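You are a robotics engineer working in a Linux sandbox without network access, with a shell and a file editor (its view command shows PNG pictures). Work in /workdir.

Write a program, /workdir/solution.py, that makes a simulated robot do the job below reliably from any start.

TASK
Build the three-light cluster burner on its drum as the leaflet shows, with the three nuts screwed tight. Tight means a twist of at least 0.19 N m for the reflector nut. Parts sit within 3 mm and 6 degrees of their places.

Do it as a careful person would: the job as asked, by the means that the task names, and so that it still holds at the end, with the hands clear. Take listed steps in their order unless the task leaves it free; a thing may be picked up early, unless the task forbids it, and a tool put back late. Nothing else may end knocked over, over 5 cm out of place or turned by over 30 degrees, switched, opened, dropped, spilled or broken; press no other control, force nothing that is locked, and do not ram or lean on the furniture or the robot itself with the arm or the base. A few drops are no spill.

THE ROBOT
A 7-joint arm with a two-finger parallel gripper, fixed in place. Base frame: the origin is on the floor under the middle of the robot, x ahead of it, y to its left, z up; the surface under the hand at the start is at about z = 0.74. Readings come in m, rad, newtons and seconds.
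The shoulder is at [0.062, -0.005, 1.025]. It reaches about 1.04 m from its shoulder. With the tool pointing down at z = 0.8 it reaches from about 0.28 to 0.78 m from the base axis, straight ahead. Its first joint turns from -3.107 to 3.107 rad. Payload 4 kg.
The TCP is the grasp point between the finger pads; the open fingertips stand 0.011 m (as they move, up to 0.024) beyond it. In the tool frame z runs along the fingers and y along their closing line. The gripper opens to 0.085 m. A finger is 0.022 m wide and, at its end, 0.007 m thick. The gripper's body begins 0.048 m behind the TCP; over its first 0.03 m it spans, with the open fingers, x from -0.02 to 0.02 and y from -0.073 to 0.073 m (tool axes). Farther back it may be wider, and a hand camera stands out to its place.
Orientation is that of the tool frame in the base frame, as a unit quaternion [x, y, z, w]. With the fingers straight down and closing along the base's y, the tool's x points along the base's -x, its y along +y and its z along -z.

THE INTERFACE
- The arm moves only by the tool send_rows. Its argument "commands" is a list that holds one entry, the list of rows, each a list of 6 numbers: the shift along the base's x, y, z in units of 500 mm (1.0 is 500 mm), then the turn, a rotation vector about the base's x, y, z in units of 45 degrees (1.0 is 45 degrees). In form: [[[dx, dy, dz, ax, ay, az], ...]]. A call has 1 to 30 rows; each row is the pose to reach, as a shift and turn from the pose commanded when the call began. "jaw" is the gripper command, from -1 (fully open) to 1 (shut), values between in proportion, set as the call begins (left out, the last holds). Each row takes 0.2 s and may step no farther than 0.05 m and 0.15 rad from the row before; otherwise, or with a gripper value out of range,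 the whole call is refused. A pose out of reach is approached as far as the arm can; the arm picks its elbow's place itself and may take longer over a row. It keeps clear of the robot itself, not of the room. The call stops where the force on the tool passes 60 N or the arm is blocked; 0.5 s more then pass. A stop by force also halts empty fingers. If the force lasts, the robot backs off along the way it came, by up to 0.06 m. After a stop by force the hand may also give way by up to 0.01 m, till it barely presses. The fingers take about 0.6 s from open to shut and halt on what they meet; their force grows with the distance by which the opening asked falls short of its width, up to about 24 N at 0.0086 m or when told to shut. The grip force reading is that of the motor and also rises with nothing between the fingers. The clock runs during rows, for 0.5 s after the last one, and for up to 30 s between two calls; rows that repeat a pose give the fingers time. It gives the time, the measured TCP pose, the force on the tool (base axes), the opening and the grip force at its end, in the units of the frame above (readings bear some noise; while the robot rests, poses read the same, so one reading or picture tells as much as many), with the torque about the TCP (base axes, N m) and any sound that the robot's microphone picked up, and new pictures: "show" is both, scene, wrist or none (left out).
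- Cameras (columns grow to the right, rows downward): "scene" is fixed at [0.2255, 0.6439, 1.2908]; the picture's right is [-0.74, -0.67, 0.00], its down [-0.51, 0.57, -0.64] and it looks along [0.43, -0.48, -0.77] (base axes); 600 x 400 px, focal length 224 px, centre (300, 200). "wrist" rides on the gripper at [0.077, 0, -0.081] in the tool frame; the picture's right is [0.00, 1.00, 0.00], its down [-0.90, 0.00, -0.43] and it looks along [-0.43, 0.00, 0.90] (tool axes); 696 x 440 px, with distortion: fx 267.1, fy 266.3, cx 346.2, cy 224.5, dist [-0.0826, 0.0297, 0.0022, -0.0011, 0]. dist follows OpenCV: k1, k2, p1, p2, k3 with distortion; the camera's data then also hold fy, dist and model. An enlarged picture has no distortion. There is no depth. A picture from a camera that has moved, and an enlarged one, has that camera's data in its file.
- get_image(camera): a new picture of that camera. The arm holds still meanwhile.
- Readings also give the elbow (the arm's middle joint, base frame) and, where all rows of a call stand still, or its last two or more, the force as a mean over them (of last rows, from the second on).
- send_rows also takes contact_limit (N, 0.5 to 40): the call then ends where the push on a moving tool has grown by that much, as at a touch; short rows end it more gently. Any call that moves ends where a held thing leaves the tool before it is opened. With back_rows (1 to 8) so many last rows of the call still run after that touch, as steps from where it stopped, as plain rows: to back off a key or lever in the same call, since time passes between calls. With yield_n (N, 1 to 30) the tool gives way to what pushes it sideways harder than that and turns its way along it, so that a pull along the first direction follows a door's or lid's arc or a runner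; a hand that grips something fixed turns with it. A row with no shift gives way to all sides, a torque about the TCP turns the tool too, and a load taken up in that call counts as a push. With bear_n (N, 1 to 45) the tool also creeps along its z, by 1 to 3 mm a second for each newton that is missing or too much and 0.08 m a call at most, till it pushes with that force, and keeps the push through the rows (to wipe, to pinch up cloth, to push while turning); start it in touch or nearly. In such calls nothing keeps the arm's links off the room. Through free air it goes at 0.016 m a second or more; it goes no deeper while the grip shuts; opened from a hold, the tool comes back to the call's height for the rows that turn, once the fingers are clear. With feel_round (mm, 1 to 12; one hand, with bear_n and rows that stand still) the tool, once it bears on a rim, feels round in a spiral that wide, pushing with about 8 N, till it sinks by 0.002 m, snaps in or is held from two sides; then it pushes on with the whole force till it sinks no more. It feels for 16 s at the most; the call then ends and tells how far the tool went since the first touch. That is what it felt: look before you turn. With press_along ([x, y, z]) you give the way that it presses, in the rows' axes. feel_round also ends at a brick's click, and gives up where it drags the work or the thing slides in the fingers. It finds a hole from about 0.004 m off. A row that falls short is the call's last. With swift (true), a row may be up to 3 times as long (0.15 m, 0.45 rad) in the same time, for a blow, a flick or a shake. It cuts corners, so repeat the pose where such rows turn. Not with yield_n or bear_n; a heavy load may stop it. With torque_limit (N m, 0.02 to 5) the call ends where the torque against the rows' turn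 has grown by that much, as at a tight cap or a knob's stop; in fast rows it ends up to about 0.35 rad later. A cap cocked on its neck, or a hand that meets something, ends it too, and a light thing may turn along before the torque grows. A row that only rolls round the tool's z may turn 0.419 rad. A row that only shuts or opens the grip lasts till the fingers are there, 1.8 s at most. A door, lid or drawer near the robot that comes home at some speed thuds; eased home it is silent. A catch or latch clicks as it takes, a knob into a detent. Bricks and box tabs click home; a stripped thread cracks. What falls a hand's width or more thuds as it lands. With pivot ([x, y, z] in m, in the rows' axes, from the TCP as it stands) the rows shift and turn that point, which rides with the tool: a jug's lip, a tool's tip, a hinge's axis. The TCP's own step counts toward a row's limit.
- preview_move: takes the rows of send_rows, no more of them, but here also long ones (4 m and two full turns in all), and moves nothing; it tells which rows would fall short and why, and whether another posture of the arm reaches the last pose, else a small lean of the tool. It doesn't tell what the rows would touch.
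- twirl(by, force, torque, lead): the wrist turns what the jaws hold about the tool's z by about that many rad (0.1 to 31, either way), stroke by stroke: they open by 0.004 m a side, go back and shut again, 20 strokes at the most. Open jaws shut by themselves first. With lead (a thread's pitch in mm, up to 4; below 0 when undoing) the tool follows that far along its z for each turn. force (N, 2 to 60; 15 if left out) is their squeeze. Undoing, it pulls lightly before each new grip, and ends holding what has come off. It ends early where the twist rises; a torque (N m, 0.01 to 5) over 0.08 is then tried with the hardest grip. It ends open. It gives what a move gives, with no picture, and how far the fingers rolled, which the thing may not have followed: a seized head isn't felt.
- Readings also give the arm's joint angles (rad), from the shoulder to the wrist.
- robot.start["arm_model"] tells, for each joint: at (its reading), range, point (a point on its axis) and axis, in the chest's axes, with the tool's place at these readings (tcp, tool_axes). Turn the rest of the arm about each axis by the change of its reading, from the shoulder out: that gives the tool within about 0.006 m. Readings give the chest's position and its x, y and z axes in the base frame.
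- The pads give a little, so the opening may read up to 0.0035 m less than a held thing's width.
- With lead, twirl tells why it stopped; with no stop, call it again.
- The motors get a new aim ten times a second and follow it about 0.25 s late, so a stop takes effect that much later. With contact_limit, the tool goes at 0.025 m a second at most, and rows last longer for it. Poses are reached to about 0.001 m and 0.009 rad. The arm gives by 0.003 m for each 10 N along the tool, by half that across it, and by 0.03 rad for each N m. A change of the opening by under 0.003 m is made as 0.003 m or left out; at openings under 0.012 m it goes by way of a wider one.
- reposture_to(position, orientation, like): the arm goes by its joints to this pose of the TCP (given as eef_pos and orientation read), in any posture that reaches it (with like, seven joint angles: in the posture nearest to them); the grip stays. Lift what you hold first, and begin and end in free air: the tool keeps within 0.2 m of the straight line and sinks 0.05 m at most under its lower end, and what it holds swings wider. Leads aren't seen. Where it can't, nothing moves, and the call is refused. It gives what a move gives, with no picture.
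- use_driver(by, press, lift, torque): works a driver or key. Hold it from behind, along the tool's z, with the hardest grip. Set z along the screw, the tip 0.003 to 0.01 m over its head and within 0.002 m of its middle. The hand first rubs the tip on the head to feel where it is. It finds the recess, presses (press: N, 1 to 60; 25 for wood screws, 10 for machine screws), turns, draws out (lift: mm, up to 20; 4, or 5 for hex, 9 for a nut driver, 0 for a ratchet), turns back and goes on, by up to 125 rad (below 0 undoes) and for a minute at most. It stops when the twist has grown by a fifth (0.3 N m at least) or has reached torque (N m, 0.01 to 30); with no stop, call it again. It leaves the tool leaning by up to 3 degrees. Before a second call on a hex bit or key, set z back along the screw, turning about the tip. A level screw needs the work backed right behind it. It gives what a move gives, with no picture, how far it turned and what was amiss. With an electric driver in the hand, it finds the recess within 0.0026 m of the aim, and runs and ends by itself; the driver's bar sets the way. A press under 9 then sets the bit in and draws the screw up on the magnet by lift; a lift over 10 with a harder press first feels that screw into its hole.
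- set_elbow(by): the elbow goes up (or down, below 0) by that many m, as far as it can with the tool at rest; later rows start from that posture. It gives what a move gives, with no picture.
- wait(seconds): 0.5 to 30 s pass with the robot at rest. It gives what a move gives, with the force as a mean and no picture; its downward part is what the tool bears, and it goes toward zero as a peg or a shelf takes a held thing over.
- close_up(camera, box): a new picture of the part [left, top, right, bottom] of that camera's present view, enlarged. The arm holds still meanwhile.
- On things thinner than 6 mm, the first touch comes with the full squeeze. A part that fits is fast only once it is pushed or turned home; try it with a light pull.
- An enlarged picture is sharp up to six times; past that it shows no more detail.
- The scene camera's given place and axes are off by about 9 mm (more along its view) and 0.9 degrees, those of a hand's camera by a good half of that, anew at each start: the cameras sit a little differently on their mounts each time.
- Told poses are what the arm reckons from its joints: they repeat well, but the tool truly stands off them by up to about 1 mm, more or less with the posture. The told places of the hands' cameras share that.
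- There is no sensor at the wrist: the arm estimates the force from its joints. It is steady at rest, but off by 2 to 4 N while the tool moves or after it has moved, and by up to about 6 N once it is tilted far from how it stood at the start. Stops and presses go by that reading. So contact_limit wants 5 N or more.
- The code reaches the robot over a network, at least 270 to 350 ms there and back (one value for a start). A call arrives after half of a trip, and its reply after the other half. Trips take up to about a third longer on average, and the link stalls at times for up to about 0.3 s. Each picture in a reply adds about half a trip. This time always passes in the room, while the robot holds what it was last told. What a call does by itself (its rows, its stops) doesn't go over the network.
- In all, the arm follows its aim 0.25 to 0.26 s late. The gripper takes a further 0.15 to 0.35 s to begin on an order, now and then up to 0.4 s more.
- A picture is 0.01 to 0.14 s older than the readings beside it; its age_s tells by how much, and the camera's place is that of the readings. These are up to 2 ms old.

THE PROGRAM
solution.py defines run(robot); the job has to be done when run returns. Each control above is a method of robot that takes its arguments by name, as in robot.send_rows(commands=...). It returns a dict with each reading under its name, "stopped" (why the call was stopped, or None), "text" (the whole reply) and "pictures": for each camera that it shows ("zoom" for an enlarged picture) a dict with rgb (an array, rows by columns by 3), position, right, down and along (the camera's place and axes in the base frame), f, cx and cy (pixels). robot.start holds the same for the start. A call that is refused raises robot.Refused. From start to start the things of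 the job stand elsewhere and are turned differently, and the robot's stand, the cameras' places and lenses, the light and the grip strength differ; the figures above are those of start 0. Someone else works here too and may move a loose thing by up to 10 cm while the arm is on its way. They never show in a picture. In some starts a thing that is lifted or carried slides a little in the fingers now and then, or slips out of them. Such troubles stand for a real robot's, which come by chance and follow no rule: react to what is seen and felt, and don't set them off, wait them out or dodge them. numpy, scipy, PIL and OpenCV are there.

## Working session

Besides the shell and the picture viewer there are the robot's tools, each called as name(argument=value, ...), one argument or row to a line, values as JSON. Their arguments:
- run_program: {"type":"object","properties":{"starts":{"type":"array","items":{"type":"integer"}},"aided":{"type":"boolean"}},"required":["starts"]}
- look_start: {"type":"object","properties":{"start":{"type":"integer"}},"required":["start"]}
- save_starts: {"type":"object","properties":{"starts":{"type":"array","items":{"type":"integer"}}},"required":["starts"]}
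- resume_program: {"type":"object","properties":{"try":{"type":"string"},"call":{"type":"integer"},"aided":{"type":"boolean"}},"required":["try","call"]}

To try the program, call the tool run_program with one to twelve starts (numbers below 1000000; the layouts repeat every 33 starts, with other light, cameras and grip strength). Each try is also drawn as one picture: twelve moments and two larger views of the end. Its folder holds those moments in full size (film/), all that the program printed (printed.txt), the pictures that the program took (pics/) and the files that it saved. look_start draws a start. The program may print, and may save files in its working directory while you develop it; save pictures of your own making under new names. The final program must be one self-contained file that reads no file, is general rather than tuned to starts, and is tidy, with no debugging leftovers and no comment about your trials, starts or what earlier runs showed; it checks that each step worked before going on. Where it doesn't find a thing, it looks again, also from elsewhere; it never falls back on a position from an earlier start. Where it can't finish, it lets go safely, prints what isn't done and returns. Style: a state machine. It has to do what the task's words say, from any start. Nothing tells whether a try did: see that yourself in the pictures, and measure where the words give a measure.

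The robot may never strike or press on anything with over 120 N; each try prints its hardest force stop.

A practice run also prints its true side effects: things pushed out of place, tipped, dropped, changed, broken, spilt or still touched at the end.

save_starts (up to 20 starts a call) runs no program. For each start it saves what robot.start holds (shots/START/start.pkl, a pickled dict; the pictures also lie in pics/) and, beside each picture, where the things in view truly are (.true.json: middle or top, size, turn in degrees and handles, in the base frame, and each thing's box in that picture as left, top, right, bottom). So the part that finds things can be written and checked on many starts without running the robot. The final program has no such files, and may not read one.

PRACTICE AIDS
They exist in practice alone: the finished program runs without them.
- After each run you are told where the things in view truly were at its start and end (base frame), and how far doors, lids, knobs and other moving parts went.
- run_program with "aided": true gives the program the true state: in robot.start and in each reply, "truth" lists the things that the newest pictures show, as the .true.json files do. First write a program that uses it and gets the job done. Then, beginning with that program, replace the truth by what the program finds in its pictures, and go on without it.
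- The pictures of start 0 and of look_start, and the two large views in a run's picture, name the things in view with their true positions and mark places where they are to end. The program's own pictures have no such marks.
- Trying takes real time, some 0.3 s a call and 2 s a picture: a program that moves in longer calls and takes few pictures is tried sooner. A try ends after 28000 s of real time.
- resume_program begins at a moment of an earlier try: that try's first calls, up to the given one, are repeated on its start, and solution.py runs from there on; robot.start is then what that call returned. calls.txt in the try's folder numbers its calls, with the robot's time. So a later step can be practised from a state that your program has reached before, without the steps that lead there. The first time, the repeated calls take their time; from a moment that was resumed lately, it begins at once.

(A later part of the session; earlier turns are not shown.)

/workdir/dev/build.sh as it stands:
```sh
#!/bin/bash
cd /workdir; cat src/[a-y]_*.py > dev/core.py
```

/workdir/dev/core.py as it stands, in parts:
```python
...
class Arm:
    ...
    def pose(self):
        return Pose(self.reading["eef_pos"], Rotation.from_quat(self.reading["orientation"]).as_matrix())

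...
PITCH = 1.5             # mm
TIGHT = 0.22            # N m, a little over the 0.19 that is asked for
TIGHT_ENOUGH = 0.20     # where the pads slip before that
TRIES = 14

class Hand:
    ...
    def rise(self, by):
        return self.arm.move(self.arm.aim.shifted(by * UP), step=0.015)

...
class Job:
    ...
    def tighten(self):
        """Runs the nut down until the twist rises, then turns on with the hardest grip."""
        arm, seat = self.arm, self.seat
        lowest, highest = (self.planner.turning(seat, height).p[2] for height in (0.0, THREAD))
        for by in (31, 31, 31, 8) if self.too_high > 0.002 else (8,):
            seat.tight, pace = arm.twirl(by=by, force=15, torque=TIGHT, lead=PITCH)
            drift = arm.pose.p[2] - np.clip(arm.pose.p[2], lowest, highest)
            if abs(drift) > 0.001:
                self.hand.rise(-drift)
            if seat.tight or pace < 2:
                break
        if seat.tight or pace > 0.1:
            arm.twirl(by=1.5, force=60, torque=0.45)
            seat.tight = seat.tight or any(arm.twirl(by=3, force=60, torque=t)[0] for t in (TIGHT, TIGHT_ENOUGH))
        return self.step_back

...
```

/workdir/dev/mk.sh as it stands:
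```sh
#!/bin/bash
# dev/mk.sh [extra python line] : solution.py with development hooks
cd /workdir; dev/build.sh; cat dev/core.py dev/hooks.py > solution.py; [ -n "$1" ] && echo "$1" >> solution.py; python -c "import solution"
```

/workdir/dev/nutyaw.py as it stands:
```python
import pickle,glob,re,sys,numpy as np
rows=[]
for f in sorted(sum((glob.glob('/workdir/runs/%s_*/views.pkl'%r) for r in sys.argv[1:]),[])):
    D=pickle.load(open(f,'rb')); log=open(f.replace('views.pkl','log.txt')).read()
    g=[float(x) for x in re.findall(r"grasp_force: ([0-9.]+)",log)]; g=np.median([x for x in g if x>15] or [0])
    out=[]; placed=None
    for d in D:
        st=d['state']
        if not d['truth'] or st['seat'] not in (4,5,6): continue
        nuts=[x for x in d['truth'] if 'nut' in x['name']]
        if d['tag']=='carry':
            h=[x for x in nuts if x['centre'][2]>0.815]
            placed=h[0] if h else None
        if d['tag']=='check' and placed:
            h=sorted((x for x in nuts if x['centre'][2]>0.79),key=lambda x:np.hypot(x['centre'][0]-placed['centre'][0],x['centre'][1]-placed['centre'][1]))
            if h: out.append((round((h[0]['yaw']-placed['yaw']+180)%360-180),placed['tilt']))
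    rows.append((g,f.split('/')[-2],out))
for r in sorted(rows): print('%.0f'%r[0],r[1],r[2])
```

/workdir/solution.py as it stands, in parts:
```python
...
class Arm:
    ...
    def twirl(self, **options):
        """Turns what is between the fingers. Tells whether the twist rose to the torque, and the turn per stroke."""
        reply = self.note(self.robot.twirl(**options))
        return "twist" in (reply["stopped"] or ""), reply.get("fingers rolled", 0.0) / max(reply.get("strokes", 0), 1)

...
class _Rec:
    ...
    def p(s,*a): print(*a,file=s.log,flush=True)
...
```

```bash
cd /workdir && cat > dev/probe3.py <<'E'
import numpy as np
def run(robot):
    def yaw():
        q=robot.close_up(camera='wrist',box=[0,0,696,440])
        return [(x['yaw'],x['foot_top_z'][0]) for x in q['truth'] if ('nut' in x['name'] and x['centre'][2]>0.79) or 'drum' in x['name']]
    print('start',yaw())
    r=robot.twirl(by=31,force=15,torque=0.22,lead=1.5); print(r['stopped'],r.get('fingers rolled'),r.get('strokes'),yaw())
    for t,by in ((0.45,1.5),(0.19,1),(0.45,1.5),(0.45,3),(0.45,3),(0.45,6),(0.2,1)):
        r=robot.twirl(by=by,force=60,torque=t); print(t,by,r['stopped'],r.get('fingers rolled'),r.get('strokes'),yaw())
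E
cp dev/probe3.py solution.py; sed -n 92,107p runs/035_start57/log.txt | cut -c1-250;  sed -n 96,104p runs/031_start57/log.txt | cut -c1-250
```

```text
   lower {'step': 0.004} short 0.0 xy [0.3, 0.4] F [-0.2, -1.9, 1.8]
carry n 140 t344  
   locate_held ([-0.8, 0.5, 0.4], [-0.3, -0.5, 0.0], np.float64(0.72), 'open', 25.7)
   locate_burner ([0.1, -0.2, 0.0], 0.3, 0.71)
insert n 142 t348 [0.8, 0.9, -0.1, 1.0, 0.1, 1.2, -0.3] 
   call 147 send_rows {'contact_limit': 7} | ['time: 358.9', 'force: [0.8, -0.5, 3.1]', 'opening: 0.0251', 'grasp_force: 21.8', 'joint angles: [0.747, 0.991, -0.098, 0.953, 0.087, 1.189, -0.248]', "joints allow a turn about the tool's z of: [3.142, -
   lower {} short 10.4 xy [0.1, 0.0] F [0.8, -0.5, 3.1]
screw n 148 t360  
tighten n 151 t365  
   twirl 152 t428 {'by': 31, 'force': 15, 'torque': 0.22, 'lead': 1.5} z 66.0 None ['fingers rolled: 15.359', 'strokes: 6'] [1.0, 1.0, 0.5, 1.0, -0.4, 1.2, -2.8]
   twirl 153 t500 {'by': 31, 'force': 15, 'torque': 0.22, 'lead': 1.5} z 63.7 None ['fingers rolled: 15.708', 'strokes: 6'] [1.0, 1.0, 0.5, 1.0, -0.4, 1.2, -2.8]
   twirl 154 t550 {'by': 31, 'force': 15, 'torque': 0.22, 'lead': 1.5} z 61.8 the twist at the wrist rose to the torque asked for ['fingers rolled: 6.51', 'strokes: 5'] [0.8, 1.0, -0.1, 1.0, 0.1, 1.2, -0.4]
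   twirl 155 t559 {'by': 1.5, 'force': 60, 'torque': 0.45} z 61.6 None ['fingers rolled: 1.501', 'strokes: 2'] [0.9, 1.0, 0.3, 1.0, -0.2, 1.2, -1.7]
step_back n 155 t559  
check n 156 t561  
   locate_burner ([-0.2, 0.5, 0.0], -0.9, 0.68)
   lower {'step': 0.004} short -0.2 xy [-0.3, 0.1] F [1.9, -0.6, 2.1]
carry n 149 t390  
   locate_held ([-0.7, 0.4, 0.7], [-0.1, -0.5, -0.0], np.float64(0.71), 'open', 25.7)
   locate_burner ([0.2, -0.1, 0.0], -0.0, 0.72)
insert n 151 t393 [0.8, 0.9, 0.1, 1.0, -0.1, 1.2, -0.2] 
   call 156 send_rows {'contact_limit': 7} | ['time: 404.9', 'force: [0.5, -0.3, 2.1]', 'opening: 0.0257', 'grasp_force: 22.4', 'joint angles: [0.817, 0.99, 0.072, 0.951, -0.065, 1.199, -0.168]', "joints allow a turn about the tool's z of: [3.316, -3
   lower {} short 10.3 xy [-0.2, -0.3] F [0.5, -0.3, 2.1]
screw n 157 t406  
tighten n 160 t411  
```

resume_program(
  try="035_start57",
  call=153,
  aided=true,
)

```text
start 57: the program ran to its end; ended at 722 s after 17 calls; force stops 0; side effects: none; picture: runs/036_start57/film.png
truly, at the start (base frame, m): cluster drum middle [0.473, 0.469, 0.78], turned -103.0 degrees; spacer sleeve middle [0.609, 0.768, 0.75], turned -96.0 degrees; clay nozzle middle [0.489, 0.307, 0.766], turned 81.0 degrees; round mantle middle [0.539, 0.312, 0.77], turned 50.0 degrees; spacer sleeve middle [0.316, 0.851, 0.76], turned 32.0 degrees; clay nozzle middle [0.307, 0.29, 0.766], turned -59.0 degrees; round mantle middle [0.339, 0.219, 0.77], turned 156.0 degrees; spacer sleeve middle [0.321, 0.631, 0.76], turned -59.0 degrees; clay nozzle middle [0.431, 0.18, 0.766], turned 105.0 degrees; round mantle middle [0.578, 0.127, 0.77], turned 113.0 degrees; enamel reflector middle [0.444, 0.725,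 0.762], turned -16.0 degrees; pilot tube middle [0.485, 0.835, 0.797], turned -90.0 degrees; reflector nut middle [0.375, 0.268, 0.756], turned 176.0 degrees; reflector nut middle [0.398, 0.223, 0.756], turned -163.0 degrees; reflector nut middle [0.382, 0.136, 0.756], turned 1.0 degrees
truly, at the end (base frame, m): cluster drum middle [0.473, 0.469, 0.78], turned -104.0 degrees; clay nozzle middle [0.489, 0.307, 0.766], turned 81.0 degrees; clay nozzle middle [0.307, 0.29, 0.766], turned -59.0 degrees; round mantle middle [0.339, 0.219, 0.77], turned 156.0 degrees; clay nozzle middle [0.431, 0.18, 0.766], turned 105.0 degrees; enamel reflector middle [0.47, 0.47, 0.806], turned 16.0 degrees; pilot tube middle [0.485, 0.835, 0.797], turned -90.0 degrees; reflector nut middle [0.375, 0.268, 0.756], turned 176.0 degrees; reflector nut middle [0.398, 0.223, 0.756], turned -163.0 degrees; reflector nut middle [0.515, 0.459, 0.804], turned 10.0 degrees; cluster burner parts board middle [0.445, 0.22, 0.745], turned -90.0 degrees; cluster burner leaflet middle [0.804, 0.492, 0.873], turned -109.0 degrees; cluster burner parts board middle [0.445, 0.74, 0.757], turned -90.0 degrees
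start [(-104.0, 0.74), (38.0, 0.799)]
the twist at the wrist rose to the torque asked for 7.487 7 [(-104.0, 0.74), (11.0, 0.798)]
0.45 1.5 None 1.501 2 [(-104.0, 0.74), (11.0, 0.798)]
0.19 1 None 0.995 1 [(-104.0, 0.74), (11.0, 0.798)]
0.45 1.5 None 1.501 2 [(-104.0, 0.74), (11.0, 0.798)]
0.45 3 None 3.002 3 [(-104.0, 0.74), (11.0, 0.798)]
0.45 3 None 3.002 3 [(-104.0, 0.74), (11.0, 0.798)]
0.45 6 None 6.004 3 [(-104.0, 0.74), (10.0, 0.798)]
0.2 1 the twist at the wrist rose to the torque asked for 0.035 2 [(-104.0, 0.74), (10.0, 0.798)]
```

```bash
cd /workdir && python - <<'E'
def rep(p,a,b):
    s=open(p).read(); assert s.count(a)==1,(p,a); open(p,'w').write(s.replace(a,b))
rep('src/i_job.py',"""TIGHT = 0.22            # N m, a little over the 0.19 that is asked for
TIGHT_ENOUGH = 0.20     # where the pads slip before that
""","""TIGHT = 0.20            # N m, a little over the 0.19 that is asked for
FIRM = 0.35             # N m, aimed at last; the pads of a weak grip slip before it
""")
rep('src/i_job.py',"""            arm.twirl(by=1.5, force=60, torque=0.45)
            seat.tight = seat.tight or any(arm.twirl(by=3, force=60, torque=t)[0] for t in (TIGHT, TIGHT_ENOUGH))
""","""            firm = arm.twirl(by=6, force=60, torque=FIRM)[0]
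            seat.tight = seat.tight or firm or any(arm.twirl(by=1.5, force=60, torque=TIGHT)[0] for _ in range(2))
""")
E
dev/mk.sh; awk 'length>120' dev/core.py; grep -l "crack" runs/0[23]*/log.txt; grep -n "TIGHT\|FIRM" dev/core.py
```

```text
1333:TIGHT = 0.20            # N m, a little over the 0.19 that is asked for
1334:FIRM = 0.35             # N m, aimed at last; the pads of a weak grip slip before it
1712:            seat.tight, pace = arm.twirl(by=by, force=15, torque=TIGHT, lead=PITCH)
1719:            firm = arm.twirl(by=6, force=60, torque=FIRM)[0]
1720:            seat.tight = seat.tight or firm or any(arm.twirl(by=1.5, force=60, torque=TIGHT)[0] for _ in range(2))
```

run_program(
  starts=[3,26],
  aided=true,
)

```text
start 3: the program ran to its end; ended at 1362 s after 332 calls; force stops 0; side effects: none; picture: runs/037_start3/film.png
truly, at the start (base frame, m): cluster drum middle [0.483, 0.354, 0.78], turned -88.0 degrees; spacer sleeve middle [0.601, 0.716, 0.76], turned -163.0 degrees; clay nozzle middle [0.45, 0.209, 0.766], turned -29.0 degrees; round mantle middle [0.539, 0.202, 0.77], turned -168.0 degrees; spacer sleeve middle [0.359, 0.674, 0.76], turned -46.0 degrees; clay nozzle middle [0.394, 0.156, 0.766], turned 177.0 degrees; round mantle middle [0.559, 0.135, 0.77], turned -95.0 degrees; spacer sleeve middle [0.37, 0.534, 0.76], turned 49.0 degrees; clay nozzle middle [0.464, 0.141, 0.766], turned -34.0 degrees; round mantle middle [0.592, 0.078, 0.77], turned 54.0 degrees; enamel reflector middle [0.5, 0.575, 0.762], turned -140.0 degrees; pilot tube middle [0.535, 0.735, 0.797], turned -90.0 degrees; reflector nut middle [0.358, 0.094, 0.756], turned -31.0 degrees; reflector nut middle [0.467, 0.08, 0.756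], turned -101.0 degrees; reflector nut middle [0.42, 0.027, 0.756], turned -128.0 degrees; cluster burner parts board middle [0.495, 0.12, 0.745], turned -90.0 degrees
truly, at the end (base frame, m): cluster drum middle [0.484, 0.354, 0.78], turned -89.0 degrees; round mantle middle [0.527, 0.355, 0.855], turned -143.0 degrees; round mantle middle [0.456, 0.394, 0.855], turned -22.0 degrees; round mantle middle [0.459, 0.314, 0.855], turned 79.0 degrees; enamel reflector middle [0.48, 0.354, 0.806], turned 152.0 degrees; pilot tube middle [0.48, 0.354, 0.809], turned -113.0 degrees; reflector nut middle [0.456, 0.393, 0.804], turned 24.0 degrees; reflector nut middle [0.458, 0.314, 0.804], turned -81.0 degrees; reflector nut middle [0.526, 0.355, 0.804], turned -96.0 degrees; cluster burner parts board middle [0.495, 0.12, 0.745], turned -90.0 degrees; cluster burner parts board middle [0.495, 0.64, 0.757], turned -90.0 degrees
The burner is built.

start 26: the program ran to its end; ended at 1332 s after 343 calls; force stops 0; side effects: none; picture: runs/037_start26/film.png
truly, at the start (base frame, m): cluster drum middle [0.598, 0.433, 0.78], turned -163.0 degrees; spacer sleeve middle [0.597, 0.74, 0.76], turned 32.0 degrees; clay nozzle middle [0.495, 0.178, 0.766], turned -23.0 degrees; round mantle middle [0.6, 0.274, 0.77], turned 110.0 degrees; spacer sleeve middle [0.438, 0.61, 0.76], turned 52.0 degrees; clay nozzle middle [0.502, 0.094, 0.766], turned -85.0 degrees; round mantle middle [0.553, 0.208, 0.77], turned 1.0 degrees; spacer sleeve middle [0.432, 0.752, 0.76], turned 127.0 degrees; clay nozzle middle [0.425, 0.205, 0.766], turned -140.0 degrees; round mantle middle [0.64, 0.063, 0.77], turned -171.0 degrees; enamel reflector middle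 [0.584, 0.63, 0.762], turned -92.0 degrees; pilot tube middle [0.61, 0.786, 0.797], turned -90.0 degrees; reflector nut middle [0.632, 0.166, 0.756], turned 42.0 degrees; reflector nut middle [0.412, 0.258, 0.756], turned 36.0 degrees; reflector nut middle [0.426, 0.062, 0.756], turned 44.0 degrees
truly, at the end (base frame, m): cluster drum middle [0.598, 0.433, 0.78], turned -163.0 degrees; round mantle middle [0.629, 0.47, 0.855], turned 121.0 degrees; round mantle middle [0.611, 0.392, 0.855], turned 36.0 degrees; round mantle middle [0.553, 0.446, 0.855], turned -148.0 degrees; enamel reflector middle [0.597, 0.435, 0.806], turned -162.0 degrees; pilot tube middle [0.597, 0.436, 0.809], turned -101.0 degrees; reflector nut middle [0.628, 0.47, 0.804], turned 44.0 degrees; reflector nut middle [0.552, 0.446, 0.804], turned -1.0 degrees; reflector nut middle [0.61, 0.392, 0.804], turned 99.0 degrees; cluster burner parts board middle [0.569, 0.691, 0.757], turned -90.0 degrees; cluster burner parts board middle [0.544, 0.18, 0.745], turned -93.0 degrees; cluster burner leaflet middle [0.917, 0.474, 0.873], turned -99.0 degrees
reflector: the fingers did not close on the part
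The burner is built.
```

```bash
cd /workdir; for s in 3 26; do grep "twirl.*'force': 60\|twist at" runs/037_start$s/log.txt | cut -c1-230; done; python dev/nutyaw.py 037; grep -B7 -A8 "did not close" runs/037_start26/log.txt | cut -c1-300
```

```text
   twirl 140 t507 {'by': 31, 'force': 15, 'torque': 0.2, 'lead': 1.5} z 61.2 the twist at the wrist rose to the torque asked for ['fingers rolled: 8.762', 'strokes: 5'] [0.8, 0.9, 0.4, 1.3, -0.3, 1.0, -1.9]
   twirl 141 t545 {'by': 6, 'force': 60, 'torque': 0.35} z 62.3 None ['fingers rolled: 6.004', 'strokes: 3'] [0.8, 0.8, 0.3, 1.3, -0.3, 1.0, -1.6]
   twirl 166 t768 {'by': 31, 'force': 15, 'torque': 0.2, 'lead': 1.5} z 61.9 the twist at the wrist rose to the torque asked for ['fingers rolled: 5.166', 'strokes: 4'] [0.9, 0.8, 0.3, 1.4, -0.2, 0.9, -1.5]
   twirl 167 t807 {'by': 6, 'force': 60, 'torque': 0.35} z 63.0 None ['fingers rolled: 6.004', 'strokes: 4'] [0.9, 0.8, 0.2, 1.4, -0.2, 0.9, -1.3]
   twirl 190 t1022 {'by': 31, 'force': 15, 'torque': 0.2, 'lead': 1.5} z 65.1 the twist at the wrist rose to the torque asked for ['fingers rolled: 5.62', 'strokes: 4'] [1.0, 0.7, 0.5, 1.6, -0.4, 0.9, -2.0]
   twirl 191 t1059 {'by': 6, 'force': 60, 'torque': 0.35} z 66.6 None ['fingers rolled: 6.004', 'strokes: 3'] [0.9, 0.7, 0.4, 1.6, -0.3, 0.9, -1.8]
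   twirl 155 t546 {'by': 31, 'force': 15, 'torque': 0.2, 'lead': 1.5} z 62.4 the twist at the wrist rose to the torque asked for ['fingers rolled: 6.51', 'strokes: 5'] [0.7, 1.3, -0.0, 0.4, 0.1, 1.4, -0.1]
   twirl 156 t559 {'by': 6, 'force': 60, 'torque': 0.35} z 62.5 the twist at the wrist rose to the torque asked for ['fingers rolled: 0.035', 'strokes: 2'] [0.7, 1.2, -0.0, 0.4, 0.0, 1.4, -0.2]
   twirl 179 t780 {'by': 31, 'force': 15, 'torque': 0.2, 'lead': 1.5} z 63.4 the twist at the wrist rose to the torque asked for ['fingers rolled: 5.62', 'strokes: 4'] [0.7, 1.1, 0.2, 0.8, -0.2, 1.3, -1.6]
   twirl 180 t794 {'by': 6, 'force': 60, 'torque': 0.35} z 63.5 the twist at the wrist rose to the torque asked for ['fingers rolled: 0.017', 'strokes: 2'] [0.7, 1.1, 0.2, 0.8, -0.2, 1.3, -1.7]
   twirl 205 t1022 {'by': 31, 'force': 15, 'torque': 0.2, 'lead': 1.5} z 62.3 the twist at the wrist rose to the torque asked for ['fingers rolled: 6.51', 'strokes: 5'] [0.7, 1.1, -0.0, 0.8, 0.0, 1.3, -0.4]
   twirl 206 t1035 {'by': 6, 'force': 60, 'torque': 0.35} z 62.2 the twist at the wrist rose to the torque asked for ['fingers rolled: 0.035', 'strokes: 2'] [0.7, 1.1, -0.0, 0.8, 0.0, 1.3, -0.5]
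22 037_start3 [(-5, 0), (-6, 0), (-6, 1)]
44 037_start26 [(-17, 0), (-12, 0), (-12, 1)]
   locate_burner ([0.0, 0.1, 0.0], -0.1, 0.76)
   height_on_seat (-1.8, 0.83)
choose n 98 t235 [0.6, 0.7, -0.2, 1.8, -0.9, -0.1, 1.0] 
approach n 98 t235  
   observe 6s gone 1 [('reflec', [583, 630, 762], '', 0.74, '')] [0.2, -0.0, 0.0]
pick n 100 t239 [1.0, 1.2, 0.6, 0.5, -0.7, 1.1, 0.2] reflector at [583.3, 630.1, 761.8] lean 21 tilt 21 open 35 cost 0.4
   lower {'step': 0.004} short -0.4 xy [-0.1, 0.3] F [-1.0, -0.6, 0.9]
   RETRY the fingers did not close on the part
search n 108 t261  
take_stock n 111 t265  mount [3.1, 4.4, -5.1] drum [595.7, 435.6, 739.8] boards [([568.7, 691.3], [134.4, 139.6]), ([543.1, 180.0], [134.9, 139.8])]
   observe 4s gone 1 [('reflec', [632, 674, 762], '', 0.76, '')] None
choose n 111 t265 [1.1, 0.8, 0.7, 0.7, -0.6, 1.4, 0.2] 
approach n 111 t265  
   observe 3s gone 1 [('reflec', [632, 674, 762], '', 0.78, '')] [-0.0, -0.5, 0.0]
pick n 113 t272 [1.0, 1.1, 0.6, 0.6, -0.7, 1.1, 0.2] reflector at [631.8, 673.5, 761.8] lean 33 tilt 33 open 35 cost 0.6
   lower {'step': 0.004} short -0.4 xy [-0.1, -0.6] F [-0.3, -0.8, 0.8]
```

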